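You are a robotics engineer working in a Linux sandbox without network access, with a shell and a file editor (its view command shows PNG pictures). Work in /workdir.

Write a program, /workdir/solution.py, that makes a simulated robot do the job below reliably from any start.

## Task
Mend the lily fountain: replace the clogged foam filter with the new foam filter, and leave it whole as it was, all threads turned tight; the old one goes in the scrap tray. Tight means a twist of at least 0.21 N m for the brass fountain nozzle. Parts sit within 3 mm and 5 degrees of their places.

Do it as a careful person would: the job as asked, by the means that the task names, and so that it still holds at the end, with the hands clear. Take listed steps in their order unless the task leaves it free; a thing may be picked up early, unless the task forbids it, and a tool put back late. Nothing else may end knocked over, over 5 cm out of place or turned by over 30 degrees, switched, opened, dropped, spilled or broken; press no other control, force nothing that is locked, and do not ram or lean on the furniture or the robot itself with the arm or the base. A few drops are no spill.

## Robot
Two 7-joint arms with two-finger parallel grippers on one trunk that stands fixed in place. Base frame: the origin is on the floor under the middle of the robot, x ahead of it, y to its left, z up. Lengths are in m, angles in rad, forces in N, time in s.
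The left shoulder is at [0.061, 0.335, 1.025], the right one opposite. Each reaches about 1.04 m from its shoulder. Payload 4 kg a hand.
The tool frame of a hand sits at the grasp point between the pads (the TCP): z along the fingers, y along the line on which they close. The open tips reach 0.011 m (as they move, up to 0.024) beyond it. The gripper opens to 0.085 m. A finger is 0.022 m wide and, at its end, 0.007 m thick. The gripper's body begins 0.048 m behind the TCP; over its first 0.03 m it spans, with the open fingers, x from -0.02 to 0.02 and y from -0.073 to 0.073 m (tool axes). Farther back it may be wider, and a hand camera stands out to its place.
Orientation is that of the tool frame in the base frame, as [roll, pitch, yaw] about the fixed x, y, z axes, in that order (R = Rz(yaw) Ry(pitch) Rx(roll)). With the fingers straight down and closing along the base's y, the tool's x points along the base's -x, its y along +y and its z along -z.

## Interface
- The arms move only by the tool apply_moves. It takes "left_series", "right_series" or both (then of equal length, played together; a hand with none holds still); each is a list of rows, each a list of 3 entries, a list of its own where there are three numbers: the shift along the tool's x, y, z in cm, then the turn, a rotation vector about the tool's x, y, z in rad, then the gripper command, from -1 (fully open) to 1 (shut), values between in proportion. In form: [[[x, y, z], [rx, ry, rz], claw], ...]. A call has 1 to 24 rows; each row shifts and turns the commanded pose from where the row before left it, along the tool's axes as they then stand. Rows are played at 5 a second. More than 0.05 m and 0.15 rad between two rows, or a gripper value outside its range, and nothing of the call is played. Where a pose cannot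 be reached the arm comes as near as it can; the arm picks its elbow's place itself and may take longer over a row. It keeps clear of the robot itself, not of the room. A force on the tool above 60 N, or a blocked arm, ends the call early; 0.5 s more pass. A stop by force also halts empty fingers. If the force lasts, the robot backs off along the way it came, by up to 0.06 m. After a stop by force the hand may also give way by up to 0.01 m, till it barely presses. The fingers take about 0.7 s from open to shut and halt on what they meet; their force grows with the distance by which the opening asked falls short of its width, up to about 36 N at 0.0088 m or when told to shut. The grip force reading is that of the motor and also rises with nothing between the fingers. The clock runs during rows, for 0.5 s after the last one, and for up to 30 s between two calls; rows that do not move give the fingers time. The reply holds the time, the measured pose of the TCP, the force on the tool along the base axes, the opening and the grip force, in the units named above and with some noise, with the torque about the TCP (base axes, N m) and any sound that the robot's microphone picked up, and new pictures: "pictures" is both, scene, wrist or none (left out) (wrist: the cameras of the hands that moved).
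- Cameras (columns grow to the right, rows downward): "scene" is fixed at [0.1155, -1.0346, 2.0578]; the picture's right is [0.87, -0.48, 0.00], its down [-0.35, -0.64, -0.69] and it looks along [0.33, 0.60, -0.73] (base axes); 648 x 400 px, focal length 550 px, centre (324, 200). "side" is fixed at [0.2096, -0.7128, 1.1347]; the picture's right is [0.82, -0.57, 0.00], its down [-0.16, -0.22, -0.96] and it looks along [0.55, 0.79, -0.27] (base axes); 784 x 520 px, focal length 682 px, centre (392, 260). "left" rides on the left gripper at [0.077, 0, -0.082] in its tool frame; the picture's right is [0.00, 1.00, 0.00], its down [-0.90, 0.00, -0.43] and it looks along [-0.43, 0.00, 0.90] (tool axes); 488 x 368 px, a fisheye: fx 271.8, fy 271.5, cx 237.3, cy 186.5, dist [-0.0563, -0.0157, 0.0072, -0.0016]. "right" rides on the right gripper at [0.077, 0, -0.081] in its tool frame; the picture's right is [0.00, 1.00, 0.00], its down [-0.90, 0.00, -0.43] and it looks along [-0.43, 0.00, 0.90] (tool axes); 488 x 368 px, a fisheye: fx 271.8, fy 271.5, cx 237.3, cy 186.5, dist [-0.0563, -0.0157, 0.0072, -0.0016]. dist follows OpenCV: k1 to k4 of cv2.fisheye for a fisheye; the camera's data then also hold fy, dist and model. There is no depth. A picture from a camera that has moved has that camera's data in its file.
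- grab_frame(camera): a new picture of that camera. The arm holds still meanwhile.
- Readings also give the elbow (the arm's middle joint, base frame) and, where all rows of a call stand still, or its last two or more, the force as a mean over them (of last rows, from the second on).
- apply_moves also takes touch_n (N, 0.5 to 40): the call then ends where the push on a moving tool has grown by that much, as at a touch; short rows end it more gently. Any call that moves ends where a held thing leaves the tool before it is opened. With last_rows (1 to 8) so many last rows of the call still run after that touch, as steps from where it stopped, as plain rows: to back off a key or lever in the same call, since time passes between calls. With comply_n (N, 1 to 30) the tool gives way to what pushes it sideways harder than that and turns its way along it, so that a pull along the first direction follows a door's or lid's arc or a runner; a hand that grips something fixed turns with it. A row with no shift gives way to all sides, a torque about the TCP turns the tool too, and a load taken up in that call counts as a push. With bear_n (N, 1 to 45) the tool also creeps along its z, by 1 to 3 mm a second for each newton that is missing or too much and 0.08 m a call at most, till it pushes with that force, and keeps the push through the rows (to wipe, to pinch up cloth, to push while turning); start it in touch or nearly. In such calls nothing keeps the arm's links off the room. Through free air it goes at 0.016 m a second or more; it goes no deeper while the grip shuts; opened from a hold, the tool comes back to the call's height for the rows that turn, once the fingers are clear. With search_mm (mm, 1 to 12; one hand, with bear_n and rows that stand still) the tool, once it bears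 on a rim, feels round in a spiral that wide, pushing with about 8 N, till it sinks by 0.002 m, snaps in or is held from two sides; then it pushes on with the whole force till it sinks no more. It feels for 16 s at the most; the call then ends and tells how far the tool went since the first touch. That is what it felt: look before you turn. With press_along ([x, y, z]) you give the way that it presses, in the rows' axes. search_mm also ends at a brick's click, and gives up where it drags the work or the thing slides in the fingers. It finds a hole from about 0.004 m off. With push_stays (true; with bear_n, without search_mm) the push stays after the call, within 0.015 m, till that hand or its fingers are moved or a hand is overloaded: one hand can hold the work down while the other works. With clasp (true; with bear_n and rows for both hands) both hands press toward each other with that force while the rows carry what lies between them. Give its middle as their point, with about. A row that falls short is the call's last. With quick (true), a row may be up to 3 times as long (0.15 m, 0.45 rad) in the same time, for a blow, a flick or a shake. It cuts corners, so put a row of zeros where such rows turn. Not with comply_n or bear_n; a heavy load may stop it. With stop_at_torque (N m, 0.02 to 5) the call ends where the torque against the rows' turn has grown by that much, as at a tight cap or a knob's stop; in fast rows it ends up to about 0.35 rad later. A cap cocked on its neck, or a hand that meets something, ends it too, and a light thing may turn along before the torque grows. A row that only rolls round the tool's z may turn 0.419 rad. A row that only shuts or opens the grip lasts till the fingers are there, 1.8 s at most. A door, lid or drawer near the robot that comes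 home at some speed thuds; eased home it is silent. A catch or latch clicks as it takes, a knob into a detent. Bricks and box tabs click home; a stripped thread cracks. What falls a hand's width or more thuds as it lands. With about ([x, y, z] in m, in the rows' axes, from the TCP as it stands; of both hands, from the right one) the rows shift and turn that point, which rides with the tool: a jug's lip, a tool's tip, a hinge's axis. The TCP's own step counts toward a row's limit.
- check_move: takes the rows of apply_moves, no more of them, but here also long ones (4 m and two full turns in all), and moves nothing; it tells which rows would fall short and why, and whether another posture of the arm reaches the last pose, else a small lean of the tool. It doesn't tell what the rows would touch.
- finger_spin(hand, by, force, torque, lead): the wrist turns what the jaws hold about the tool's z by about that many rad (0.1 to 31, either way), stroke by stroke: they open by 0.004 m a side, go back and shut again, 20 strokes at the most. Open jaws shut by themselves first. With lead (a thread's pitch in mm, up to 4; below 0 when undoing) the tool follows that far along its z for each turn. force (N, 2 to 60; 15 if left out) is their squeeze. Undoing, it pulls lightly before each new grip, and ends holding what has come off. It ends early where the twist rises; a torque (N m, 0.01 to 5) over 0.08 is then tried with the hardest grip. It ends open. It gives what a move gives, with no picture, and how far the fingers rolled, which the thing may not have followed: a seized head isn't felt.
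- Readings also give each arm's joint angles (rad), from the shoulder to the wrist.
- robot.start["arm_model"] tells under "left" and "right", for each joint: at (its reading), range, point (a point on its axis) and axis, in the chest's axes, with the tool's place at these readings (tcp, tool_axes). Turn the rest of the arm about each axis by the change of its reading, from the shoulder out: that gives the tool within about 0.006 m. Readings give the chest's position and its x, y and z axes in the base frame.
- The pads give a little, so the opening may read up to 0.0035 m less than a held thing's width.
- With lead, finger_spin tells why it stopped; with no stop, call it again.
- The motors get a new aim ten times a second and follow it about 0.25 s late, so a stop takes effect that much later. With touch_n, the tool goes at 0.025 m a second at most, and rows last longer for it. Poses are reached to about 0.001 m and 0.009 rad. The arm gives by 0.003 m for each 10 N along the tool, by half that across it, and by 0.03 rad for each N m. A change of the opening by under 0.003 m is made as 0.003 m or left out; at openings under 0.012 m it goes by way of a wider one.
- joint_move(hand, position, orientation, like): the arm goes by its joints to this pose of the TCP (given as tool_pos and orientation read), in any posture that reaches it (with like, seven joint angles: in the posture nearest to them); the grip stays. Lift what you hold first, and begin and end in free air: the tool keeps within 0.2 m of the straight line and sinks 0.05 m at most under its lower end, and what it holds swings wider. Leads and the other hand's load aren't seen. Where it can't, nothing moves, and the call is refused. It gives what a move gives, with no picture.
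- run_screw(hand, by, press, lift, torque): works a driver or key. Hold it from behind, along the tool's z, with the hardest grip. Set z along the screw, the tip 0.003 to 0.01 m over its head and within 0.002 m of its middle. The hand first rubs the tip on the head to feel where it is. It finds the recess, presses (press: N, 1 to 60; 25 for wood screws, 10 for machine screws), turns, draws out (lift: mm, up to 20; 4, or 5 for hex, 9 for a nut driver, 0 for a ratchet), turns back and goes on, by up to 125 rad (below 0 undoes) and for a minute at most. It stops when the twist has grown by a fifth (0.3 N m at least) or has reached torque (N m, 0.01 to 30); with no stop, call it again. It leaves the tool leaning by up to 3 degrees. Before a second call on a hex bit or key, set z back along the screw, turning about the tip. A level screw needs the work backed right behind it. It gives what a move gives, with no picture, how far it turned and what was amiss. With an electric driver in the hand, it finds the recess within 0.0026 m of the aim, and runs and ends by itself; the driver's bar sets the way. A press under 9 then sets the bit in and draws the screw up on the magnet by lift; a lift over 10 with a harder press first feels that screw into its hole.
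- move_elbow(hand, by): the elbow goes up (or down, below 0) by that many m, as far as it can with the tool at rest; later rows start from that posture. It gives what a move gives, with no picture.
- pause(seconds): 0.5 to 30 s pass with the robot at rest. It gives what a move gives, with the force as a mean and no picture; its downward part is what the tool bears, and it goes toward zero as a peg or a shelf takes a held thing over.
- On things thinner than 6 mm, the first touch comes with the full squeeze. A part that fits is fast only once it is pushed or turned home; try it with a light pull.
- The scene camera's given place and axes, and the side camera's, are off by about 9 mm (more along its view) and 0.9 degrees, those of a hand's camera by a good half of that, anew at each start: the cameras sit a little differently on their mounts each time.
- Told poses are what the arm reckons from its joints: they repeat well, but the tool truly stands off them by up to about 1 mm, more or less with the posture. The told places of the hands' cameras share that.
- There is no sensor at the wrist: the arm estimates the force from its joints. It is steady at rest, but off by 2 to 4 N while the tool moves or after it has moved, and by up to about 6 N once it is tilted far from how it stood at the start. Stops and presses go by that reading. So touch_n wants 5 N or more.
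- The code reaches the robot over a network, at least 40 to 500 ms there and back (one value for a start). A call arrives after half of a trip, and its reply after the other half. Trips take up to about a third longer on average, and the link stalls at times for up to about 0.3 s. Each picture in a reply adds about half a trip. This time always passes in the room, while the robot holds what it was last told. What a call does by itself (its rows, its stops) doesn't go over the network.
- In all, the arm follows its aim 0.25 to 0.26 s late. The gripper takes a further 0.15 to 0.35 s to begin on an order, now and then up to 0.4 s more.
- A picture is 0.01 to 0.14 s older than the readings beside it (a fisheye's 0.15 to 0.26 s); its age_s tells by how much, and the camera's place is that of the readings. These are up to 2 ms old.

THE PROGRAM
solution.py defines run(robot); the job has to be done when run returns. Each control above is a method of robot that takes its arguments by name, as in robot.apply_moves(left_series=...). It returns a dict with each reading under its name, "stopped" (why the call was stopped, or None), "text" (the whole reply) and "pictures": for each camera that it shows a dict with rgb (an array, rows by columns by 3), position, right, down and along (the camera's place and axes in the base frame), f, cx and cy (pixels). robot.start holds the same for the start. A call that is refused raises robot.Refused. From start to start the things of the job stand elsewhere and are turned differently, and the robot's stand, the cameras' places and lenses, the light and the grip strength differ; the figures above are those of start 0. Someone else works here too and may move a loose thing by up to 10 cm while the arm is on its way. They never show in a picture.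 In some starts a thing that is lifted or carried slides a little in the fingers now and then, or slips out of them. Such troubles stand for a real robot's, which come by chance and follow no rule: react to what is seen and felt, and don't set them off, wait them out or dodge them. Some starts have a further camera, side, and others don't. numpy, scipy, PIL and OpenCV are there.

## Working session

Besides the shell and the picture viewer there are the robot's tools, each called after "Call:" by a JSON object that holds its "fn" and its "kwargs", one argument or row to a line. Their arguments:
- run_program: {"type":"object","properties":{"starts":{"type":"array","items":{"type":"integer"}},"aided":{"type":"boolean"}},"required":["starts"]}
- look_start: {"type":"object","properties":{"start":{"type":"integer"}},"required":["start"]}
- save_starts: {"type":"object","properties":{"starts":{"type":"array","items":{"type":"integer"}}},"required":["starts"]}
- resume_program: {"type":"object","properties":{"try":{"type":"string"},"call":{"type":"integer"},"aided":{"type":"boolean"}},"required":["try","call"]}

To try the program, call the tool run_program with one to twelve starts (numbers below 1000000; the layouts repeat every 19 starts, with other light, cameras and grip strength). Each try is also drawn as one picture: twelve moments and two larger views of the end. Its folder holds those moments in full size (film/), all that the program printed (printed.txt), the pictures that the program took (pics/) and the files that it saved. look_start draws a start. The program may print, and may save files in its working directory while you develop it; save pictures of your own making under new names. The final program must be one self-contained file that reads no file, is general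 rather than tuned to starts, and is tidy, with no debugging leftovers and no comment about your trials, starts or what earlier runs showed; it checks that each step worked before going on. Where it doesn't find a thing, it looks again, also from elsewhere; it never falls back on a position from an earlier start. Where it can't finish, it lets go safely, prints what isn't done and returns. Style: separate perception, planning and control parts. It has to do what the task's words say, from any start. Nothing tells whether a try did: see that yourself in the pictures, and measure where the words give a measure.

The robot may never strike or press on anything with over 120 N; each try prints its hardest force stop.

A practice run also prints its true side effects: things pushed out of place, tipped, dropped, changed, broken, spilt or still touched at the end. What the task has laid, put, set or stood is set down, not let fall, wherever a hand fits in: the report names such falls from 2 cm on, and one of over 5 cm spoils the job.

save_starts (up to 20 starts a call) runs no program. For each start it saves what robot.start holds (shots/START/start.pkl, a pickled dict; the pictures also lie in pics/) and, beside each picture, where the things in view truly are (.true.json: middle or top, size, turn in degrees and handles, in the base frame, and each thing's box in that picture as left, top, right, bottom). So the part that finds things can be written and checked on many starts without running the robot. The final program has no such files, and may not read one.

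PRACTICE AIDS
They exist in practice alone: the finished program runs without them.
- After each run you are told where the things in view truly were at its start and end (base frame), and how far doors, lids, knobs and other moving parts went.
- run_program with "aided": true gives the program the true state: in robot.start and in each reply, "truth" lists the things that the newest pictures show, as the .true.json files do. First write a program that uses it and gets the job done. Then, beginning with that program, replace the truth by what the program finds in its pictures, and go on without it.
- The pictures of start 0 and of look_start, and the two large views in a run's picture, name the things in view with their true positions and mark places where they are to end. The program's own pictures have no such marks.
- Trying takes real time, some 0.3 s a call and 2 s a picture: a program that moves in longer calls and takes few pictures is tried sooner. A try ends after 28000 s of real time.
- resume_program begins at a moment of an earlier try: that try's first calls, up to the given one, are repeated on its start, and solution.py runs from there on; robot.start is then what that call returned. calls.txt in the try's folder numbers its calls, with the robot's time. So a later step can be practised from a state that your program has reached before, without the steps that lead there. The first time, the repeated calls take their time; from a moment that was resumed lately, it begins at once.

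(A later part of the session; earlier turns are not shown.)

```bash
cd /workdir; wc -l src/*.py; cat mk.sh; cat dev/drops.json; ls runs | tail -20
```

```text
   86 src/00_head.py
  129 src/01_models.py
  276 src/02_perception.py
  153 src/02b_table.py
  378 src/03_planning.py
  407 src/04_control.py
  377 src/05_job.py
 1806 total
#!/bin/bash
# mk.sh [extra dev files...]: builds solution.py from src (plus dev-only additions)
cd /workdir; cat src/0*.py "$@" > solution.py; python3 -c "import ast;ast.parse(open('solution.py').read())" && wc -l solution.py; python3 -m pyflakes solution.py 2>/dev/null | head
{"13":{"part":"pump","row":1},"14":{"part":"pump","row":3},"2":{"part":"pump","row":2},"6":{"part":"pump","row":5},"7":{"part":"pump","row":7},
"9":{"part":"pump","row":3,"n":2},"17":{"part":"pump","row":7,"n":2},"21":{"part":"pump","row":-3,"n":2,"stop":0},"1":{"part":"nozzle","row":4,"stop":0},
"25":{"part":"clogged","row":3},"28":{"part":"new","row":8},"32":{"part":"new","row":-3}}
019_start304
019_start305
019_start306
019_start307
019_start308
019_start309
019_start310
019_start311
020_start1
020_start13
020_start14
020_start17
020_start2
020_start21
020_start25
020_start28
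020_start32
020_start6
020_start7
020_start9
```

```bash
cd /workdir; cat src/00_head.py src/01_models.py
```

```text
"""Mend the lily fountain: change its foam filter and put it together again.

The file has four parts: what is known of the things (models), perception, planning and control.
Lengths are in m and angles in rad, in the robot's base frame unless said otherwise.
"""
import copy
import itertools
import math
from dataclasses import dataclass, field, replace
from functools import cached_property, lru_cache

import cv2
import numpy as np
from scipy import ndimage
from scipy.optimize import least_squares
from scipy.spatial.transform import Rotation

UP = np.array([0.0, 0.0, 1.0])


class Failure(Exception):
    """A step of the job could not be done."""


class Lost(Exception):
    """The held part has left the fingers."""


def rot(vector):
    return Rotation.from_rotvec(vector).as_matrix()


def rotvec(matrix):
    return Rotation.from_matrix(matrix).as_rotvec()


def heading(angle):
    return np.array([math.cos(angle), math.sin(angle), 0.0])


def bearing(vector):
    return math.atan2(vector[1], vector[0])


def wrap(angle, period=2 * math.pi):
    return (angle + period / 2) % period - period / 2


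def flat(vector):
    return np.array([vector[0], vector[1], 0.0])


def norm(vector):
    return float(np.linalg.norm(vector))


@dataclass
class Pose:
    """A rigid placement. A part's origin is the middle of its foot, its z the axis of its bore."""
    p: np.ndarray
    R: np.ndarray = field(default_factory=lambda: np.eye(3))

    def __matmul__(self, other):
        return Pose(self.p + self.R @ other.p, self.R @ other.R)

    def inverse(self):
        return Pose(-self.R.T @ self.p, self.R.T)

    def apply(self, points):
        return points @ self.R.T + self.p

    def moved(self, shift):
        return Pose(self.p + shift, self.R)

    def turned(self, vector, about):
        turn = rot(vector)
        return Pose(about + turn @ (self.p - about), turn @ self.R)

    def on_axis(self, height):
        return self.p + height * self.R[:, 2]

    @property
    def lean(self):
        return math.acos(np.clip(self.R[2, 2], -1, 1))



# ------------------------------------------------------------------------------------- models

class Shape:
    """A round body made of convex pieces, each given by its rings.

    A ring is (radius, height) in mm; a third figure is the depth of the eight lobes of a rim.
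    A hollow body also has the rings of its upper face, from the axis outward. The mouths are
    the heights at which a dark bore shows from below and from above.
    """
    STEPS = 64

    def __init__(self, colour, *pieces, hollow=None, mouths=None):
        angles = np.linspace(0, 2 * math.pi, self.STEPS, endpoint=False)

        def ring(radius, height, lobes=0.0):
            radii = radius + lobes * np.cos(8 * angles)
            return np.c_[radii * np.cos(angles), radii * np.sin(angles), np.full(self.STEPS, height)] / 1000

        self.colour = colour
        self.hollow = None if hollow is None else np.array(hollow).T / 1000
        self.mouths = None if mouths is None else np.array(mouths) / 1000
        self.pieces = [np.vstack([ring(*r) for r in piece]) for piece in pieces]
        self.points = np.vstack(self.pieces)
        self.height = self.points[:, 2].max()
        self.radius = np.hypot(*self.points[:, :2].T).max()
        widest = max(self.pieces, key=lambda piece: piece[:, 0].max())
        self.bulk = (widest[:, 2].min() + widest[:, 2].max()) / 2    # the height about which most of it lies
        self.lobed = any(len(r) > 2 for piece in pieces for r in piece)

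    def squashed(self, width):
        """The shape pressed to this width along its y."""
        shape = copy.copy(self)
        shape.pieces = [piece * (1, min(width / 2 / self.radius, 1), 1) for piece in self.pieces]
        return shape


@dataclass(frozen=True, eq=False)
class Part:
    """A part and the way it is held. Held in another way, it still equals itself."""
    name: str
    shape: Shape
    seat: float            # height of its foot over the table when it sits on the fountain
    hold: float            # height on its axis at which the pads take it
    width: float           # its diameter there
    opening: float         # of the fingers that come to take it
    squeeze: float         # the opening asked for to hold it
    tilt: float = 0.75     # the hand leans this much, so that the pipe passes in front of its body
    depth: float = 0.0073  # how far beyond the TCP the pads hold it
    soft: bool = False

    def __eq__(self, other):
        return isinstance(other, Part) and self.name == other.name

    def __hash__(self):
        return hash(self.name)


BASIN = Shape("teal", [(78, 0), (87.6, 15), (94.6, 30), (101.1, 43.1), (100.3, 45)],    # with the pump's core and the pipe
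              hollow=[(5, 171), (6, 45), (17, 45), (18, 16), (35, 16), (36, 8), (78, 8), (81, 25), (90, 30), (91, 45), (102, 45)])
OLD = Part("clogged filter", Shape("brown", [(28, 0), (28, 24)]), 0.016, 0.0197, 0.056, 0.070, 0.048, soft=True)
NEW = Part("new filter", Shape("blue", [(28, 0), (28, 24)]), 0.016, 0.0197, 0.056, 0.070, 0.046, soft=True)
COVER = Part("pump cover", Shape("grey", [(35.2, 0), (35.2, 35), (34.9, 35.8)], [(15.9, 36), (15.9, 57.6)], mouths=(33, 57.6)),
             0.016, 0.0567, 0.032, 0.054, 0.020)
LARGE = Part("large dish", Shape("green", [(22, 0), (68, 18.9, 2.4), (66.1, 20.8, 2.4)], [(13.9, 10), (13.9, 44.6)],
                                 hollow=[(14, 45), (15, 10), (35, 10), (64, 21), (70, 21)]), 0.074, 0.0386, 0.028, 0.050, 0.015)
SMALL = Part("small dish", Shape("pink", [(23, 0), (23, 6)], [(23, 6), (46, 19.1, 1.5), (44.2, 20.9, 1.5)], [(14, 10), (14, 39.9)],
                                 hollow=[(14, 40), (15, 10), (24, 10), (43, 21), (47, 21)]), 0.119, 0.0346, 0.028, 0.050, 0.015)
NOZZLE = Part("nozzle", Shape("brass", [(13.4, 0), (13.5, 16.7), (10.2, 22), (6.8, 28), (3.3, 34)]),
              0.159, 0.0095, 0.027, 0.049, 0.0, tilt=0.0, depth=0.015)
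FOUND = (OLD, COVER, LARGE, SMALL, NOZZLE)    # on the pipe from the bottom up
MENDED = (NEW, COVER, LARGE, SMALL, NOZZLE)
WAYS = {part: [part] for part in (NEW, *FOUND)}    # to hold each part, the usual one first
WAYS[COVER].append(replace(COVER, hold=0.018, width=0.070, opening=0.085, squeeze=0.063))    # by its drum

PIPE_TOP, CORE_TOP = 0.171, 0.045
THREAD_PITCH = 0.00125
TRAY = (0.13, 0.10, 0.022)
TRAY_FLOOR = 0.004

SHOULDER = np.array([0.061, 0.335, 1.025])    # of the left arm, which does the work
UPPER_ARM, FOREARM, WRIST_TO_TCP = 0.4208, 0.3143, 0.31
FULL_OPENING = 0.085
CAMERA = np.array([0.077, 0, -0.082])         # in the tool frame
HAND_BODY = np.array([                        # boxes in the tool frame: palm, wrist and camera
    [(-0.022, -0.042, -0.13), (0.022, 0.042, -0.048)],
    [(-0.055, -0.040, -0.115), (0.045, 0.040, -0.077)],
    [(-0.045, -0.045, -0.21), (0.082, 0.045, -0.133)],
    [(0.040, -0.022, -0.133), (0.080, 0.022, -0.085)],
    [(0.075, -0.022, -0.102), (0.097, 0.022, -0.078)]])


def finger_boxes(width):
    """Boxes in the tool frame that hold the pads and their links at this opening."""
    half, tip = width / 2, 0.024 - 0.013 * (width / FULL_OPENING) ** 2
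    one_side = ((0.011, half, half + 0.008, tip - 0.038, tip),
                (0.011, half, half + 0.018, tip - 0.045, tip - 0.022),
                (0.014, half + 0.002, half + 0.031, tip - 0.060, tip - 0.038),
                (0.020, 0.012, max(0.062, half + 0.031), -0.09, tip - 0.055))
    return np.array([[(-x, side * y0, z0), (x, side * y1, z1)] for side in (-1, 1) for x, y0, y1, z0, z1 in one_side])


@dataclass(frozen=True)
class Hand:
    """A pose of the hand whose fingers close along a level line.

    The fingers point straight down at tilt 0 and lean toward the azimuth as the tilt grows; the
    camera is then underneath. The azimuth isn't wrapped, so it also tells how the wrist is wound.
    """
    p: np.ndarray
    azimuth: float
    tilt: float

    @cached_property
    def pose(self):
        return Pose(self.p, rot(self.azimuth * UP) @ rot([0, -self.tilt, 0]) @ np.diag([-1.0, 1.0, -1.0]))

    def moved(self, shift):
        return replace(self, p=self.p + shift)

    def toward(self, other, share):
        return Hand(self.p + share * (other.p - self.p), self.azimuth + share * (other.azimuth - self.azimuth),
                    self.tilt + share * (other.tilt - self.tilt))


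def outward(point):
    """The azimuth from the shoulder to a point."""
    return bearing(point - SHOULDER)
```

```bash
cd /workdir; cat src/02_perception.py src/02b_table.py
```

```text
# --------------------------------------------------------------------------------- perception

def ramp(x, zero, one):
    return np.clip((x - zero) / (one - zero), 0, 1)


# How well a pixel fits each colour, from log(red / green), log(blue / green), its brightness
# and whether its red alone is overexposed, which washes out pink.
COLOURS = {
    "blue": lambda a, b, v, glare: ramp(a, -0.2, -0.35) * ramp(b, 0.2, 0.33),
    "teal": lambda a, b, v, glare: ramp(a, -0.1, -0.22) * ramp(abs(b - 0.02), 0.2, 0.13),
    "green": lambda a, b, v, glare: ramp(a, -0.17, -0.3) * ramp(b, -0.12, -0.22),
    "pink": lambda a, b, v, glare: np.maximum(ramp(a, 0.15, 0.3) * ramp(b, -0.08, 0.0), glare * ramp(b, 0.03, 0.07)),
    "brass": lambda a, b, v, glare: ramp(b, -0.35, -0.6) * ramp(a, 0.0, 0.1) * ramp(v, 0.08, 0.14),
    "brown": lambda a, b, v, glare: ramp(abs(a - 0.1), 0.16, 0.09) * ramp(abs(b + 0.52), 0.26, 0.17),
    "grey": lambda a, b, v, glare: (ramp(np.hypot(a + 0.02, b - 0.02) - 0.012 / v, 0.16, 0.08)
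                                    * np.interp(v, (0.2, 0.58, 0.78), (1, 0.6, 0))),
}


def table_white(rgb):
    """The colour of the pale surface that fills most of a picture from above."""
    pixels = rgb[40:230, 60:430].reshape(-1, 3).astype(float)
    bright = pixels.mean(1) > np.percentile(pixels.mean(1), 40)
    return np.median(pixels[bright & (np.ptp(pixels, axis=1) < 0.4 * pixels.max(1))], axis=0)


def sample(image, uv):
    return cv2.remap(image, uv[..., 0].astype("f4"), uv[..., 1].astype("f4"), cv2.INTER_LINEAR,
                     borderMode=cv2.BORDER_REPLICATE)


class View:
    """A picture of the hand's fisheye camera. The mount is the error of its told place and axes."""

    def __init__(self, picture, tool, opening, white, mount):
        self.lens, self.tool, self.opening = picture, tool, opening
        left, _, right = np.linalg.svd(np.array([picture["right"], picture["down"], picture["along"]]).T)
        self.told = Pose(np.array(picture["position"]), left @ right)
        rgb = cv2.GaussianBlur(picture["rgb"].astype("f4"), (0, 0), 0.7)
        self.image = (rgb + 2) / (white + 2).astype("f4")
        log, glare = np.log(self.image), ramp(rgb[..., 0], 238, 248) * ramp(rgb[..., 0] - rgb[..., 1], 5, 12)
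        self.chroma = (log[..., 0] - log[..., 1], log[..., 2] - log[..., 1], self.image.max(2), glare)
        self.maps = {}
        self.relief = None    # where given, the heights of things that may stand in the line of sight
        self.remount(mount)

    def camera(self, mount):
        return self.told @ Pose(mount[:3], rot(mount[3:6]))

    def remount(self, mount):
        self.pose = self.camera(mount)
        rows, columns = np.indices(self.image.shape[:2])
        self.hidden = np.hypot(columns - self.lens["cx"], rows - self.lens["cy"]) > 0.96 * self.lens["f"]
        for box in finger_boxes(self.opening):
            self.hide(self.tool.apply(np.array(list(itertools.product(*box.T)))))

    def hide(self, points):
        """Leaves out what lies behind the convex hull of these points."""
        mask = np.zeros(self.hidden.shape, "u1")
        cv2.fillConvexPoly(mask, cv2.convexHull(np.round(self.project(points)).astype("i4")), 1)
        self.hidden |= cv2.dilate(mask, np.ones((9, 9), "u1")) > 0

    def colour(self, name):
        if name not in self.maps:
            self.maps[name] = COLOURS[name](*self.chroma).astype("f4")
        return self.maps[name]

    def distorted(self, angle):
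        return angle * np.polyval([*self.lens["dist"][::-1], 1], np.minimum(angle, 1.3) ** 2)

    def pixels(self, points):
        """Projects points given in the camera's frame."""
        radius = np.hypot(points[..., 0], points[..., 1]) + 1e-12
        scale = self.distorted(np.arctan2(radius, points[..., 2])) / radius
        return np.stack([self.lens["cx"] + self.lens["f"] * scale * points[..., 0],
                         self.lens["cy"] + self.lens["fy"] * scale * points[..., 1]], -1)

    def project(self, points):
        return self.pixels(self.pose.inverse().apply(points))

    def sees(self, uv):
        height, width = self.hidden.shape
        u, v = np.round(uv).astype(int).reshape(-1, 2).T
        seen = (u >= 3) & (u < width - 3) & (v >= 3) & (v < height - 3)
        seen[seen] = ~self.hidden[v[seen], u[seen]]
        return seen.reshape(uv.shape[:-1])

    def blocked(self, points):
        """Which of these points are behind the relief."""
        lines = points[:, None] + np.linspace(0.05, 0.9, 18)[:, None] * (self.pose.p - points)[:, None]
        return (lines[..., 2] < self.relief[cell_of(lines)]).any(1)

    def ray(self, u, v):
        x, y = (u - self.lens["cx"]) / self.lens["f"], (v - self.lens["cy"]) / self.lens["fy"]
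        angles = np.linspace(0, 1.3, 261)
        angle = np.interp(math.hypot(x, y), self.distorted(angles), angles)
        return self.pose.R @ (math.sin(angle) * heading(math.atan2(y, x)) + math.cos(angle) * UP)

    def patches(self, colour, most=4):
        """The rays through the largest patches of a colour."""
        mask = ((self.colour(colour) > 0.5) & ~self.hidden).astype("u1")
        _, _, stats, middles = cv2.connectedComponentsWithStats(cv2.morphologyEx(mask, cv2.MORPH_OPEN, np.ones((3, 3))))
        order = 1 + np.argsort(-stats[1:, cv2.CC_STAT_AREA])
        return [self.ray(*middles[i]) for i in order[:most] if stats[i, cv2.CC_STAT_AREA] >= 20]


def outline(view, shape, placed):
    """Points along the visible outline of a shape placed in the camera's frame.

    Returns them in the shape's frame, as pixels, and their outward normals in the picture.
    """
    loops = []
    for piece in shape.pieces:
        uv = view.pixels(placed.apply(piece))
        hull = cv2.convexHull(uv.astype("f4"), returnPoints=False)[:, 0]
        hull = np.r_[hull, hull[0]]
        arc = np.r_[0, np.cumsum(np.linalg.norm(np.diff(uv[hull], axis=0), axis=1))]
        along = np.linspace(0, arc[-1], int(np.clip(arc[-1] / 3, 16, 220)), endpoint=False)
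        k = np.searchsorted(arc, along, side="right") - 1
        share = ((along - arc[k]) / np.maximum(arc[k + 1] - arc[k], 1e-9))[:, None]
        points = piece[hull[k]] * (1 - share) + piece[hull[k + 1]] * share
        edge = view.pixels(placed.apply(points))
        tangent = np.roll(edge, -1, 0) - np.roll(edge, 1, 0)
        normals = np.c_[tangent[:, 1], -tangent[:, 0]] / (np.linalg.norm(tangent, axis=1)[:, None] + 1e-12)
        on_surface = abs(wrap(hull[k + 1] - hull[k], Shape.STEPS)) <= 2    # no chord from lobe to lobe
        loops.append((points, edge, normals, on_surface))
    kept = []
    for points, edge, normals, keep in loops:
        keep = keep & view.sees(edge)
        if view.relief is not None:
            keep &= ~view.blocked((view.pose @ placed).apply(points))
        for _, other, other_normals, _ in loops:
            if other is not edge:
                keep &= (edge @ other_normals.T - (other * other_normals).sum(1)).max(1) > 1.0
        kept.append((points[keep], edge[keep], normals[keep]))
    return [np.vstack(column) for column in zip(*kept)]


def find_edges(view, colour, uv, normals, span):
    """How many pixels out along each normal the colour ends, and whether it does so within the span."""
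    if not len(uv):
        return np.zeros(0), np.zeros(0, bool)
    step = 0.5
    offsets = np.arange(-span - 4, span + 4 + step, step)
    lines = uv[:, None] + offsets[None, :, None] * normals[:, None]
    profile = ndimage.gaussian_filter1d(sample(view.image, lines), 1.2, axis=1)
    slope = np.linalg.norm(np.gradient(profile, axis=1), axis=2)
    fits = ndimage.uniform_filter1d(sample(view.colour(colour), lines), 5, axis=1)
    contrast = np.roll(fits, 5, 1) - np.roll(fits, -5, 1)
    peak = (slope >= np.roll(slope, 1, 1)) & (slope > np.roll(slope, -1, 1))
    usable = peak & (abs(offsets) <= span) & (contrast > 0.3) & view.sees(lines)
    score = usable * np.sqrt(slope) * contrast * np.exp(-0.5 * (offsets / span) ** 2)
    rows, best = np.arange(len(uv)), np.clip(score.argmax(1), 1, len(offsets) - 2)
    before, at, after = slope[rows, best - 1], slope[rows, best], slope[rows, best + 1]
    between = np.clip(0.5 * (before - after) / np.minimum(before - 2 * at + after, -1e-9), -1, 1)
    return offsets[best] + step * between, score[rows, best] > 0


def refine(layout, sigma, spans):
    """Fits parameters so that the outlines meet the edges in the pictures, from coarse to fine.

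    layout(x) lists (view, shape, its pose in the camera's frame); sigma is how far each parameter
    is expected to stray from 0. Returns the parameters and the share of the outlines that fits.
    """
    sigma = np.array(sigma, float)
    x = np.zeros(len(sigma))
    for span in spans:
        matches, total = [], 0
        for view, shape, placed in layout(x):
            points, uv, normals = outline(view, shape, placed)
            offsets, found = find_edges(view, shape.colour, uv, normals, span)
            matches.append((points[found], (uv + offsets[:, None] * normals)[found], normals[found]))
            total += len(points)

        def misses(x):
            return np.concatenate([((view.pixels(placed.apply(points)) - edges) * normals).sum(1)
                                   for (view, _, placed), (points, edges, normals) in zip(layout(x), matches)])

        for _ in range(3):
            miss = misses(x)
            slopes = np.array([(misses(x + step) - miss) / 1e-3 for step in np.diag(sigma * 1e-3)])
            weighted = slopes / (1 + (miss / max(0.6, span / 5)) ** 2)
            x = x - sigma * np.linalg.solve(weighted @ slopes.T + np.eye(len(x)), weighted @ miss + x / sigma)
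    return x, (abs(misses(x)) < 1.5).sum() / max(total, 20)


def fit(views, shape, guess, shift, lean=0.0, axes=np.eye(3), spans=(14, 8, 4, 3), spin=0.1):
    """The pose of a shape near a guess, and the share of its outline that fits.

    shift and lean are the expected errors along the three axes and about them, spin that about its own axis.
    """
    sigma = np.r_[np.broadcast_to(shift, 3), np.broadcast_to(lean, 3), spin * shape.lobed]
    free = np.flatnonzero(sigma)

    def pose(x):
        full = np.zeros(7)
        full[free] = x
        spun = Pose(guess.p, guess.R @ rot(full[6] * UP))
        return spun.turned(axes @ full[3:6], guess.on_axis(shape.height / 2)).moved(axes @ full[:3])

    def layout(x):
        placed = pose(x)
        return [(view, shape, view.pose.inverse() @ placed) for view in views]

    x, support = refine(layout, sigma[free], spans)
    return pose(x), support


def fit_lobes(views, shape, guess, *limits, trust=0.0):
    """As fit, for a dish that may be turned anyhow about its axis. Another turn than the guessed one has to fit better by trust."""
    fits = [fit(views, shape, Pose(guess.p, guess.R @ rot(k * math.pi / 16 * UP)), *limits) for k in range(4 if shape.lobed else 1)]
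    best = max(fits, key=lambda result: result[1])
    return best if best[1] > fits[0][1] + trust else fits[0]


def fit_held(view, part, shape, held):
    """The pose in the tool frame of a part between the pads, which can slide and turn only along them."""
    def near(guess, shift, lean):
        return fit([view], shape, view.tool @ guess, (shift, 0.0005, shift), (0, lean, 0), view.tool.R, (20, 10, 5, 3), spin=0.0)

    pose, support = near(held, 0.003, 0.05)
    if support < 0.5:
        sunk = (held.moved(view.tool.R.T @ UP * -sink) for sink in (0.0, 0.008))
        guesses = [pose.turned([0, turn, 0], pose.on_axis(part.hold)) for pose in sunk for turn in (-0.35, 0.0, 0.35)]
        other, other_support = max((near(guess, 0.006, 0.2) for guess in guesses), key=lambda result: result[1])
        if other_support > support + 0.15:
            pose, support = other, other_support
    return view.tool.inverse() @ pose, support


def crossings(views, colour):
    """Points where the rays to patches of a colour in two views meet."""
    points = []
    for first, second in itertools.combinations(views, 2):
        for a, b in itertools.product(first.patches(colour), second.patches(colour)):
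            s, t = np.linalg.lstsq(np.c_[a, -b], second.pose.p - first.pose.p, rcond=None)[0]
            p, q = first.pose.p + s * a, second.pose.p + t * b
            if a @ b < 0.995 and min(s, t) > 0.05 and norm(p - q) < 0.025:
                points.append((p + q) / 2)
    return points


def find_fountain(views):
    """Roughly where the middle of the whole fountain's foot is, or None."""
    def layout(foot):
        return [(view, shape, view.pose.inverse() @ Pose(foot + seat * UP)) for view in views
                for shape, seat in ((BASIN, 0.0), (LARGE.shape, LARGE.seat), (SMALL.shape, SMALL.seat))]

    best, best_support = None, 0.2
    for point in crossings(views, SMALL.shape.colour)[:12]:
        guess = point - (SMALL.seat + 0.02) * UP
        shift, support = refine(lambda x: layout(guess + x), [0.02] * 3, (12, 8, 4))
        if support > best_support:
            best, best_support = guess + shift, support
    return best


def calibrate(views, mount, foot, poses):
    """Fits the camera's mount and the fountain's place together, from views of the whole fountain.

    Returns the mount, the foot, the poses of the given parts and the share of the outlines that fits.
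    """
    def placed(x):
        return {part: Pose(foot + x[6:9] + part.seat * UP, pose.R @ rot(turn * part.shape.lobed * UP))
                for (part, pose), turn in zip(poses.items(), x[9:])}

    def layout(x):
        things = [(BASIN, Pose(foot + x[6:9]))] + [(part.shape, pose) for part, pose in placed(x).items()]
        cameras = [view.camera(mount + x[:6]).inverse() for view in views]
        return [(view, shape, camera @ pose) for view, camera in zip(views, cameras) for shape, pose in things]

    x, support = refine(layout, [0.005] * 3 + [0.01] * 3 + [0.01] * 3 + [0.1] * len(poses), (16, 10, 6, 4, 3))
    return mount + x[:6], foot + x[6:9], placed(x), support


CELL, CORNER, CELLS = 0.0025, np.array([0.1, -0.8]), (480, 720)    # a grid over the table; rows go along x
GRID = CORNER + CELL * np.dstack(np.indices(CELLS))


def cell_of(points):
    return tuple(np.clip(np.round((points[..., i] - CORNER[i]) / CELL).astype(int), 0, CELLS[i] - 1) for i in (0, 1))


def grid_points(height):
    return np.dstack([GRID, np.full(CELLS, height)])


def distances(point):
    """How far each cell is from a point, on the level."""
    return np.hypot(GRID[..., 0] - point[0], GRID[..., 1] - point[1])


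def disc(radius):
    size = 2 * round(radius / CELL) + 1
    return cv2.getStructuringElement(cv2.MORPH_ELLIPSE, (size, size))


def slopes(image):
    """How fast an image changes from row to row and from column to column."""
    return [cv2.Sobel(image, cv2.CV_32F, *order) / 8 for order in ((0, 1), (1, 0))]


def bare_table(views, foot):
    """The grid cells where the smooth, pale surface on which the fountain stands is seen."""
    points = grid_points(foot[2])
    around = abs(distances(foot) - 0.18) < 0.05
    bare = np.zeros(CELLS, bool)
    for view in views:
        a, b, brightness, _ = view.chroma
        smooth = np.hypot(*slopes(np.log(view.image))).mean(2) < 0.022
        pale = (np.hypot(a, b) < 0.13) & (brightness > 0.55) & ~view.hidden
        _, regions = cv2.connectedComponents(cv2.erode((smooth & pale).astype("u1"), np.ones((3, 3))), connectivity=4)
        uv = view.project(points)
        regions = cv2.remap(regions.astype("f4"), uv.astype("f4"), None, cv2.INTER_NEAREST).astype(int) * view.sees(uv)
        counts = np.bincount(regions[around & (regions > 0)], minlength=1)
        if counts.max() > 0.22 * around.sum():
            bare |= regions == counts.argmax()
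    return cv2.morphologyEx(bare.astype("u1"), cv2.MORPH_CLOSE, disc(0.015)) > 0


def tray_places(bare, foot):
    """Points of the grid where a thing of the tray's size is surrounded by bare table."""
    ring = (disc(0.115) - np.pad(disc(0.09), round(0.025 / CELL))).astype("f4")
    surrounded = cv2.filter2D(bare.astype("f4"), -1, ring / ring.sum()) > 0.5
    return grid_points(foot[2])[surrounded & ~bare & (distances(foot) > BASIN.radius + TRAY[1] / 2)]


def find_tray(views, places):
    """The tray's pose, by the upper and lower edges of its four walls, or None. Its middle is at one of the places."""
    if not len(places):
        return None
    table = places[0, 2]
    maps = []
    for view, height in itertools.product(views, (TRAY_FLOOR / 2, TRAY[2])):
        uv = view.project(grid_points(table + height))
        maps.append((*slopes(np.log(sample(view.image.mean(2), uv))), view.sees(uv)))
    along = np.linspace(-0.4, 0.4, 8)[:, None]
    best, best_score = None, 0.25
    for turn in np.arange(0, math.pi, math.pi / 36):
        walls = []
        for k in range(4):
            out, lengthwise = heading(turn + k * math.pi / 2), heading(turn + (k + 1) * math.pi / 2)
            cells = cell_of(places[:, None] + (TRAY[k % 2] / 2 - 0.0015) * out + TRAY[1 - k % 2] * along * lengthwise)
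            total = count = 0
            for by_x, by_y, seen in maps:
                slope = np.stack([by_x[cells], by_y[cells]], -1)
                edge = np.clip((abs(slope @ out[:2]) - 2 * abs(slope @ lengthwise[:2])) / 0.06, 0, 1)
                total, count = total + (edge * seen[cells]).sum(1), count + seen[cells].sum(1)
            walls.append(total / np.maximum(count, len(along)))
        scores = np.sort(walls, axis=0).T @ [0.35, 0.3, 0.2, 0.15]    # the faintest wall counts most
        if scores.max() > best_score:
            best, best_score = Pose(places[scores.argmax()], rot(turn * UP)), scores.max()
    return best


def likely_middles(views, shape, table, ground):
    """Points over the ground to which patches of a shape's colour lead, those on which most views agree first."""
    points = crossings(views, shape.colour)
    for view in views:
        points += [view.pose.p + ray * (table + shape.height / 2 - view.pose.p[2]) / ray[2]
                   for ray in view.patches(shape.colour) if ray[2] < -0.25]
    points = [point for point in points if ground[cell_of(point)] and -0.015 < point[2] - table < 0.21]
    middles = []
    for point in sorted(points, key=lambda point: -sum(norm(point - other) < 0.012 for other in points)):
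        if all(norm(point - middle) > 0.018 for middle in middles):
            middles.append(point)
    return middles


def bore_shows(views, shape, pose):
    """How plainly the views show a dark, round bore where this pose has its mouth, from 0 to 1."""
    if shape.mouths is None:
        return 0.0
    around = np.array([heading(k * math.pi / 12) for k in range(24)])
    total = 0.0
    for view in views:
        sight = view.pose.p - pose.p
        facing = pose.R[:, 2] @ sight / norm(sight)
        if not -0.7 < facing < 0.4:
            mouth = shape.mouths[int(facing > 0)] * UP
            inner, outer = sample(view.chroma[2], view.project(pose.apply(mouth + np.array([0.0025 * around, 0.011 * around]))))
            total += ramp(np.log(outer.min() / np.median(inner)), 0.05, 0.3)
    return total / len(views)


def find_part(views, part, table, ground, hints=()):
    """The likely poses of a loose part, however it lies, each with the share of its outline that fits; the best first.

    Only places over the given ground count, which rules out the drawings on the leaflet.
    """
    shape, over = part.shape, rot([math.pi, 0, 0])
    turns = [np.eye(3), over] + [rot(lean * math.pi / 4 * heading(k * math.pi / 4)) for lean in (1, 2, 3) for k in range(8)]

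    def lowest(pose):
        return pose.apply(shape.points)[:, 2].min() - table

    def merit(result):
        """A squat part's outline is much the same at two leans and either way up, so other signs count too."""
        pose, support = result
        stance = 0.04 * (abs(pose.R[2, 2]) > 0.99) + 0.06 * (pose.R[2, 2] > 0)
        return support * (1 + 0.6 * bore_shows(views, shape, pose)) + stance + 20 * min(lowest(pose) + 0.003, 0)

    def ranked(fits):
        return sorted(((pose, support) for pose, support in fits if ground[cell_of(pose.p)] and -0.008 < lowest(pose) < 0.18),
                      key=merit, reverse=True)

    fits = [fit_lobes(views, shape, hint, 0.005, 0.2) for hint in hints]
    for middle in likely_middles(views, shape, table, ground)[:5]:
        rough = ranked(fit(views, shape, Pose(middle - shape.bulk * turn[:, 2], turn), 0.01, 0.3, spans=(14, 8, 4)) for turn in turns)
        guesses = [pose for pose, _ in rough[:3]] + [pose @ Pose(2 * shape.bulk * UP, over) for pose, _ in rough[:1]]
        fits += ranked(fit_lobes(views, shape, pose, 0.005, 0.2) for pose in guesses)[:1]
    found = []
    for pose, support in ranked(fits):
        if part in (OLD, NEW) and pose.lean > math.pi / 2:    # a filter's two ends are alike
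            pose = pose @ Pose(shape.height * UP, over)
        if all(norm(pose.p - other.p) > 0.05 for other, _ in found):
            found.append((pose, support))
    return found


def find_basin(views, near, reach):
    """The foot of the basin within reach of a point on the table, or None."""
    steps = np.arange(-reach, reach + 1e-6, 0.03)
    fits = [fit(views, BASIN, Pose(near + (x, y, 0)), (0.02, 0.02, 0)) for x in steps for y in steps]
    pose, support = max(fits, key=lambda result: result[1])
    return pose.p if support > 0.25 else None
```

```bash
cd /workdir; cat src/05_job.py
```

```text
class Mender(Worker):
    """The job itself: one step at a time, chosen from how things stand."""

    def __init__(self, robot):
        super().__init__(robot)
        self.whole_views = []    # of the fountain before it is taken apart
        self.tight = False
        self.in_doubt = False    # whether a step has failed since the table was last looked over

    @property
    def azimuth(self):
        return outward(self.site.foot) + USUAL_SWING

    def survey(self):
        """Finds the fountain, the free table, the tray and the new filter, and calibrates the camera."""
        for shift in ((0, 0, 0), (0.06, 0.05, -0.03), (0, -0.05, 0.05)):
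            views = self.overview(np.array(shift))
            foot = find_fountain(views)
            if foot is None:
                continue
            poses = {part: fit_lobes(views, part.shape, Pose(foot + part.seat * UP), 0.005)[0] for part in FOUND[2:]}
            foot, poses, _ = self.calibrate(views, foot, poses)
            close = []
            for back, height, swing, tilt in ((0.09, 0.27, 0.3, 0.3), (0.07, 0.25, 1.7, 0.15), (0.02, 0.25, 0.45, 0.6)):
                self.arm.follow([Hand(foot - back * heading(outward(foot)) + height * UP, outward(foot) + swing, tilt)])
                close.append(self.look())
            foot, poses, support = self.calibrate(views + close, foot, poses)
            if support > 0.5:
                break
        else:
            raise Failure("the fountain isn't to be seen")
        homes = {part: Pose(part.seat * UP, poses[part].R if part in poses else np.eye(3)) for part in (NEW, *FOUND)}
        bare = bare_table(views, foot)
        self.site = site = Site(foot, homes, bare)
        self.whole_views = views + close
        site.tray = find_tray(views, tray_places(bare, foot))
        if site.tray is not None:
            site.explain(site.tray.p, math.hypot(*TRAY[:2]) / 2)
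        found = [pose for pose, support in find_part(views, NEW, site.table, site.open_table()) if support > 0.5]
        site.record(NEW, found[0] if found else None)

    # The nozzle's thread

    def reach_over_pipe(self, part):
        """Brings the open hand over the top part and makes sure that the fountain is where it was."""
        self.arm.grip(part.opening)
        lowest = SMALL if part is NOZZLE else part
        for _ in range(4):
            self.travel(pipe_grip(self.site, lowest).moved(HOVER))
            view = self.look()
            if self.fountain_stayed(view):
                return view
        raise Failure("the fountain doesn't stay in its place")

    def on_nozzle(self, rise=0.0, azimuth=None):
        return gripping(NOZZLE, self.site.seat(NOZZLE).moved(rise * UP), self.arm.hand.azimuth if azimuth is None else azimuth)

    def surround_nozzle(self):
        """Sets the open fingers round the nozzle. Returns the view from above."""
        view = self.reach_over_pipe(NOZZLE)
        self.arm.creep(self.on_nozzle(0.002, self.azimuth))
        return view

    def centre_on_nozzle(self):
        """Views from all sides, with the fingers round the nozzle, tell exactly where its axis is."""
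        site, arm = self.site, self.arm
        views = [self.surround_nozzle()]
        for reading in (-1.8, 0.4, WOUND):
            arm.wind(reading)
            views.append(self.look())
        views, self.whole_views = self.whole_views + views, []
        foot, poses, support = self.calibrate(views, site.foot, {part: site.home(part) for part in FOUND[2:]})
        if support < 0.5:
            raise Failure("the fountain doesn't look as it should")
        site.foot = foot
        arm.settle(self.on_nozzle())

    def nozzle_rise(self):
        """Looks at the nozzle between the open fingers from two sides, which winds the wrist back, and centres on it.

        Returns how far it is above its seat, or None if it isn't there.
        """
        site, views = self.site, []
        for reading in (0.4, -WOUND):
            self.arm.wind(reading)
            views.append(self.look())
        seat = site.seat(NOZZLE)
        pose, support = fit(views, NOZZLE.shape, seat, (0.002, 0.002, 0.005), spans=(20, 10, 5, 3))
        if support < 0.3:
            return None
        site.foot = site.foot + flat(pose.p - seat.p)
        return pose.p[2] - seat.p[2]

    def unscrew(self):
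        """Turns the nozzle back stroke by stroke till a light pull lifts it, and takes it off the pipe."""
        site, arm = self.site, self.arm
        self.centre_on_nozzle()
        self.tight = False
        for stroke in range(10):
            self.close_on(NOZZLE, site.seat(NOZZLE).moved((arm.pose.p[2] - self.on_nozzle().p[2]) * UP))
            if stroke == 0:
                self.note_home(NOZZLE)
            arm.wind(-WOUND, lead=THREAD_PITCH)
            low = arm.pose.p[2]
            if arm.lift(low + 0.006, 7, 0.002) and arm.lift(self.clear_height(), 12):
                site.stack.pop()
                return
            arm.shift((low - arm.pose.p[2]) * UP)
            self.let_go()
            arm.wind(WOUND)
            arm.settle(self.on_nozzle(min(0.001 * (stroke + 1), 0.004)))
        self.leave_nozzle()
        raise Failure("the nozzle doesn't come off")

    def screw_tight(self):
        """Turns the nozzle down its thread till the twist rises, and proves that it is home and tight."""
        arm = self.arm
        if not arm.is_at(self.on_nozzle(), 0.012, 0.2):
            self.surround_nozzle()
        arm.creep(self.on_nozzle(0.004))
        for _ in range(12):
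            arm.grip(NOZZLE.width + 0.01)
            rise = self.nozzle_rise()
            if rise is None:
                break
            arm.settle(self.on_nozzle(min(max(rise, 0.0), 0.005)))
            arm.grip(0.0)
            if arm.wind(WOUND, lead=THREAD_PITCH, stop_at_torque=0.25) and self.holds_twist():
                rise = self.nozzle_rise()
                self.tight = rise is not None and rise < 0.0015
                break
        self.leave_nozzle()
        if rise is None:
            self.site.lose(NOZZLE)
        elif not self.tight:
            self.unscrew()
            raise Failure("the nozzle doesn't screw home")

    def holds_twist(self):
        """Turns on slowly with the hardest grip, and has the wrist try the twist. Ends with open fingers."""
        arm = self.arm
        arm.grip(NOZZLE.width + 0.01)
        arm.wind(0.0)
        arm.settle(self.on_nozzle())
        arm.grip(0.0)
        arm.roll(0.4, step=0.05)
        stopped = arm.spin(by=1.5, force=20, torque=0.27, lead=THREAD_PITCH * 1000)
        arm.grip(NOZZLE.opening)
        return TWISTED in stopped

    def leave_nozzle(self):
        arm = self.arm
        arm.grip(NOZZLE.opening)
        arm.roll(arm.hand.azimuth - self.azimuth)
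        arm.follow([gripping(SMALL, self.site.seat(SMALL), self.azimuth).moved(HOVER)], step=0.012)

    # The parts that slide on the pipe

    def note_home(self, part):
        """Remembers where a part just gripped is seen to sit, as the aim for putting it back."""
        site = self.site
        pose = self.check_load().tool @ self.held
        if norm(pose.p - site.seat(part).p) < 0.003 and pose.lean < 0.06:
            site.homes[part] = Pose(pose.p - site.foot, site.homes[part].R)

    def check_seated(self, part):
        """Makes sure from over the pipe that this part is the top one and sits on its seat."""
        view, seat = self.reach_over_pipe(part), self.site.seat(part)
        pose, support = fit_lobes([view], part.shape, seat, (0, 0.001, 0.01), 0, rot(self.arm.hand.azimuth * UP), (24, 12, 6, 3))
        if support < 0.25 or abs(pose.p[2] - seat.p[2]) > 0.003:
            self.site.lose(part)
            raise Failure(f"the {part.name} doesn't sit right")

    def slide_off(self, part):
        site = self.site
        self.check_seated(part)
        self.arm.settle(pipe_grip(site, part))
        site.stack.pop()
        self.close_on(part, site.seat(part))
        if not part.soft:    # the basin's wall hides a filter from the camera
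            self.note_home(part)
        self.lift_off_pipe()
        self.check_load()

    def over_pipe(self):
        """The hand that holds its part just over the pipe's tip, turned as the part was before."""
        home = self.site.home(self.part)
        aim = home.moved((PIPE_TOP + 0.005 - self.part.seat) * UP)
        tilt = upright_tilt(self.held)
        if abs(tilt - self.part.tilt) < 0.05:
            tilt = self.part.tilt
        hand = Hand(np.zeros(3), self.azimuth, tilt)
        if self.part.shape.lobed:
            turn = wrap(bearing(home.R[:, 0]) - bearing((hand.pose @ self.held).R[:, 0]), math.pi / 4)
            hand = replace(hand, azimuth=hand.azimuth + turn)
        return hand.moved(aim.p - (hand.pose @ self.held).p)

    def line_up(self):
        """Holds the part over the pipe's tip. Returns False if it has slid too far in the fingers to go on."""
        for _ in range(5):
            self.travel(self.over_pipe())
            view = self.check_load()
            if not fit_for_pipe(self.part, self.held):
                return False
            if self.fountain_stayed(self.look_past_load(view)):
                self.arm.settle(self.over_pipe())
                return True
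        raise Failure("the fountain doesn't stay in its place")

    def slide_on(self):
        """Threads the held part onto the pipe, lowers it to its seat and lets go."""
        arm, part = self.arm, self.part
        top = self.over_pipe().p[2]
        seated = top - (PIPE_TOP + 0.005 - part.seat)
        if part.soft:
            self.push_filter_home(seated)
        else:
            slack = 0.0065 if part is NOZZLE else 0.003
            for force in (6, 8, 8, 8):
                arm.lower(seated - 0.003, force, 0.005)
                if arm.pose.p[2] < seated + slack:
                    break
                arm.feel_for_hole()
            if arm.pose.p[2] > seated + slack:
                arm.shift((top - arm.pose.p[2]) * UP)
                raise Failure(f"the {part.name} doesn't go onto the pipe")
        self.let_go()
        self.site.stack.append(part)

    def push_filter_home(self, height):
        """The core widens the squeezed foam, which can feel like a slip; the picture afterwards tells."""
        for force in (6, 10, 14):
            try:
                self.arm.lower(height - 0.002, force, 0.005)
            except Lost:
                if self.arm.pose.p[2] > height + CORE_TOP:
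                    raise
            if self.arm.pose.p[2] < height + 0.001:
                break

    def put_on(self):
        part = self.part
        if not self.line_up():
            return
        self.slide_on()
        if part is not NOZZLE:
            self.arm.shift(HOVER)
            self.check_seated(part)

    # The old filter

    def scrap(self):
        """Sets the held filter in the tray; on the table instead, for a steeper grip, if the hand doesn't get in."""
        site = self.site
        self.locate_tray()
        self.check_load()
        tilt, relief = resting_tilt(OLD, self.held), site.relief(0.0)
        hands = (placing(OLD, self.held, site.tray.p + TRAY_FLOOR * UP, azimuth, tilt) for azimuth in swings(site.tray.p))
        hand = next((hand for hand in hands if workable(hand, relief, hand_points(OLD.width))), None)
        if hand is None:
            self.park()
        else:
            self.set_down(hand)
            self.locate_tray()

    # Choosing what to do next

    def take_off_top(self):
        part = self.site.stack[-1]
        self.unscrew() if part is NOZZLE else self.slide_off(part)

    def fetch(self, part):
        hand = rescue_grip(self.site, part)[1] if part is OLD else working_grip(self.site, part)
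        if hand is not None:
            self.pick_up(part, hand)
        elif not self.rescue(part):
            raise Failure(f"the {part.name} can't be reached")

    def recover(self, astray):
        """Looks for the parts that are lost and stands up those that lie askew. What can't be got at may be under the top part."""
        site = self.site
        if any(self.search(part) if site.loose[part] is None else self.rescue(part) for part in astray):
            return
        trouble = f"the {astray[0].name} can't be {'found' if site.loose[astray[0]] is None else 'reached'}"
        under = any(site.loose[part] is None or site.from_pipe(part, site.loose[part]) < BASIN.radius for part in astray)
        if under and site.stack:
            self.take_off_top()
        for part in astray:
            site.lose(part)    # to be seen anew
        if not self.part:
            raise Failure(trouble)

    def wanted(self):
        """The part that has to be moved next, once those that have to come off are off. None when all is done."""
        stack = self.site.stack
        if not self.site.in_tray(OLD):
            return OLD
        return MENDED[len(stack)] if len(stack) < len(MENDED) else None

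    def step(self):
        """Does the next thing that is due. Returns False when nothing is."""
        site = self.site
        astray = [part for part in WAYS if part in site.loose and not site.stands(part) and not (part is OLD and site.in_tray(part))]
        in_order = tuple(site.stack) == MENDED[:len(site.stack)]
        if self.in_doubt:
            self.in_doubt = False
            self.take_stock()
        elif self.part is OLD:
            self.scrap()
        elif self.part:
            due = in_order and not astray and self.part is self.wanted()
            self.put_on() if due and fit_for_pipe(self.part, self.held) else self.park()
        elif astray:
            self.recover(astray)
        elif not in_order:
            self.take_off_top()
        elif self.wanted():
            self.fetch(self.wanted())
        elif not self.tight:
            self.screw_tight()
        else:
            return False
        return True

    def book_loss(self):
        part, self.part, self.held = self.part, None, None
        if part:
            print(f"The {part.name} has slipped out of the fingers.")
            self.site.lose(part)
        self.arm.grip((part or NOZZLE).opening)

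    def mend(self):
        self.arm.move_other_aside()
        if not np.allclose(self.arm.joints, READY_JOINTS, atol=1.5):
            self.arm.unwind()
        self.survey()
        failures = 0
        for _ in range(90):
            try:
                if not self.step():
                    return
            except Lost:
                self.book_loss()
            except Failure as failure:
                failures += 1
                if failures > 5:
                    raise
                print(f"Trying again: {failure}.")
                self.in_doubt = True
        raise Failure("the job takes too many steps")

    def undone(self):
        """What is left of the job, in words."""
        if not self.site:
            return ["the filter isn't changed"]
        left = [] if self.site.in_tray(OLD) else ["the clogged filter isn't in the scrap tray"]
        left += [f"the {part.name} isn't on the fountain" for part in MENDED if part not in self.site.stack]
        return left if self.tight else [*left, "the nozzle isn't screwed tight"]

    def withdraw(self):
        """Sets down whatever is still held and takes the hand out of the way."""
        if self.part:
            self.park()
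        if self.site:
            self.travel(READY)


def run(robot):
    mender = Mender(robot)
    for task, name in ((mender.mend, "The work"), (mender.withdraw, "Withdrawing the hand")):
        try:
            task()
        except (Failure, Lost, robot.Refused) as trouble:
            print(f"{name} had to stop: {trouble}.")
    left = mender.undone()
    print(f"Not done: {'; '.join(left)}." if left else "The fountain is mended and the clogged filter is in the scrap tray.")
```

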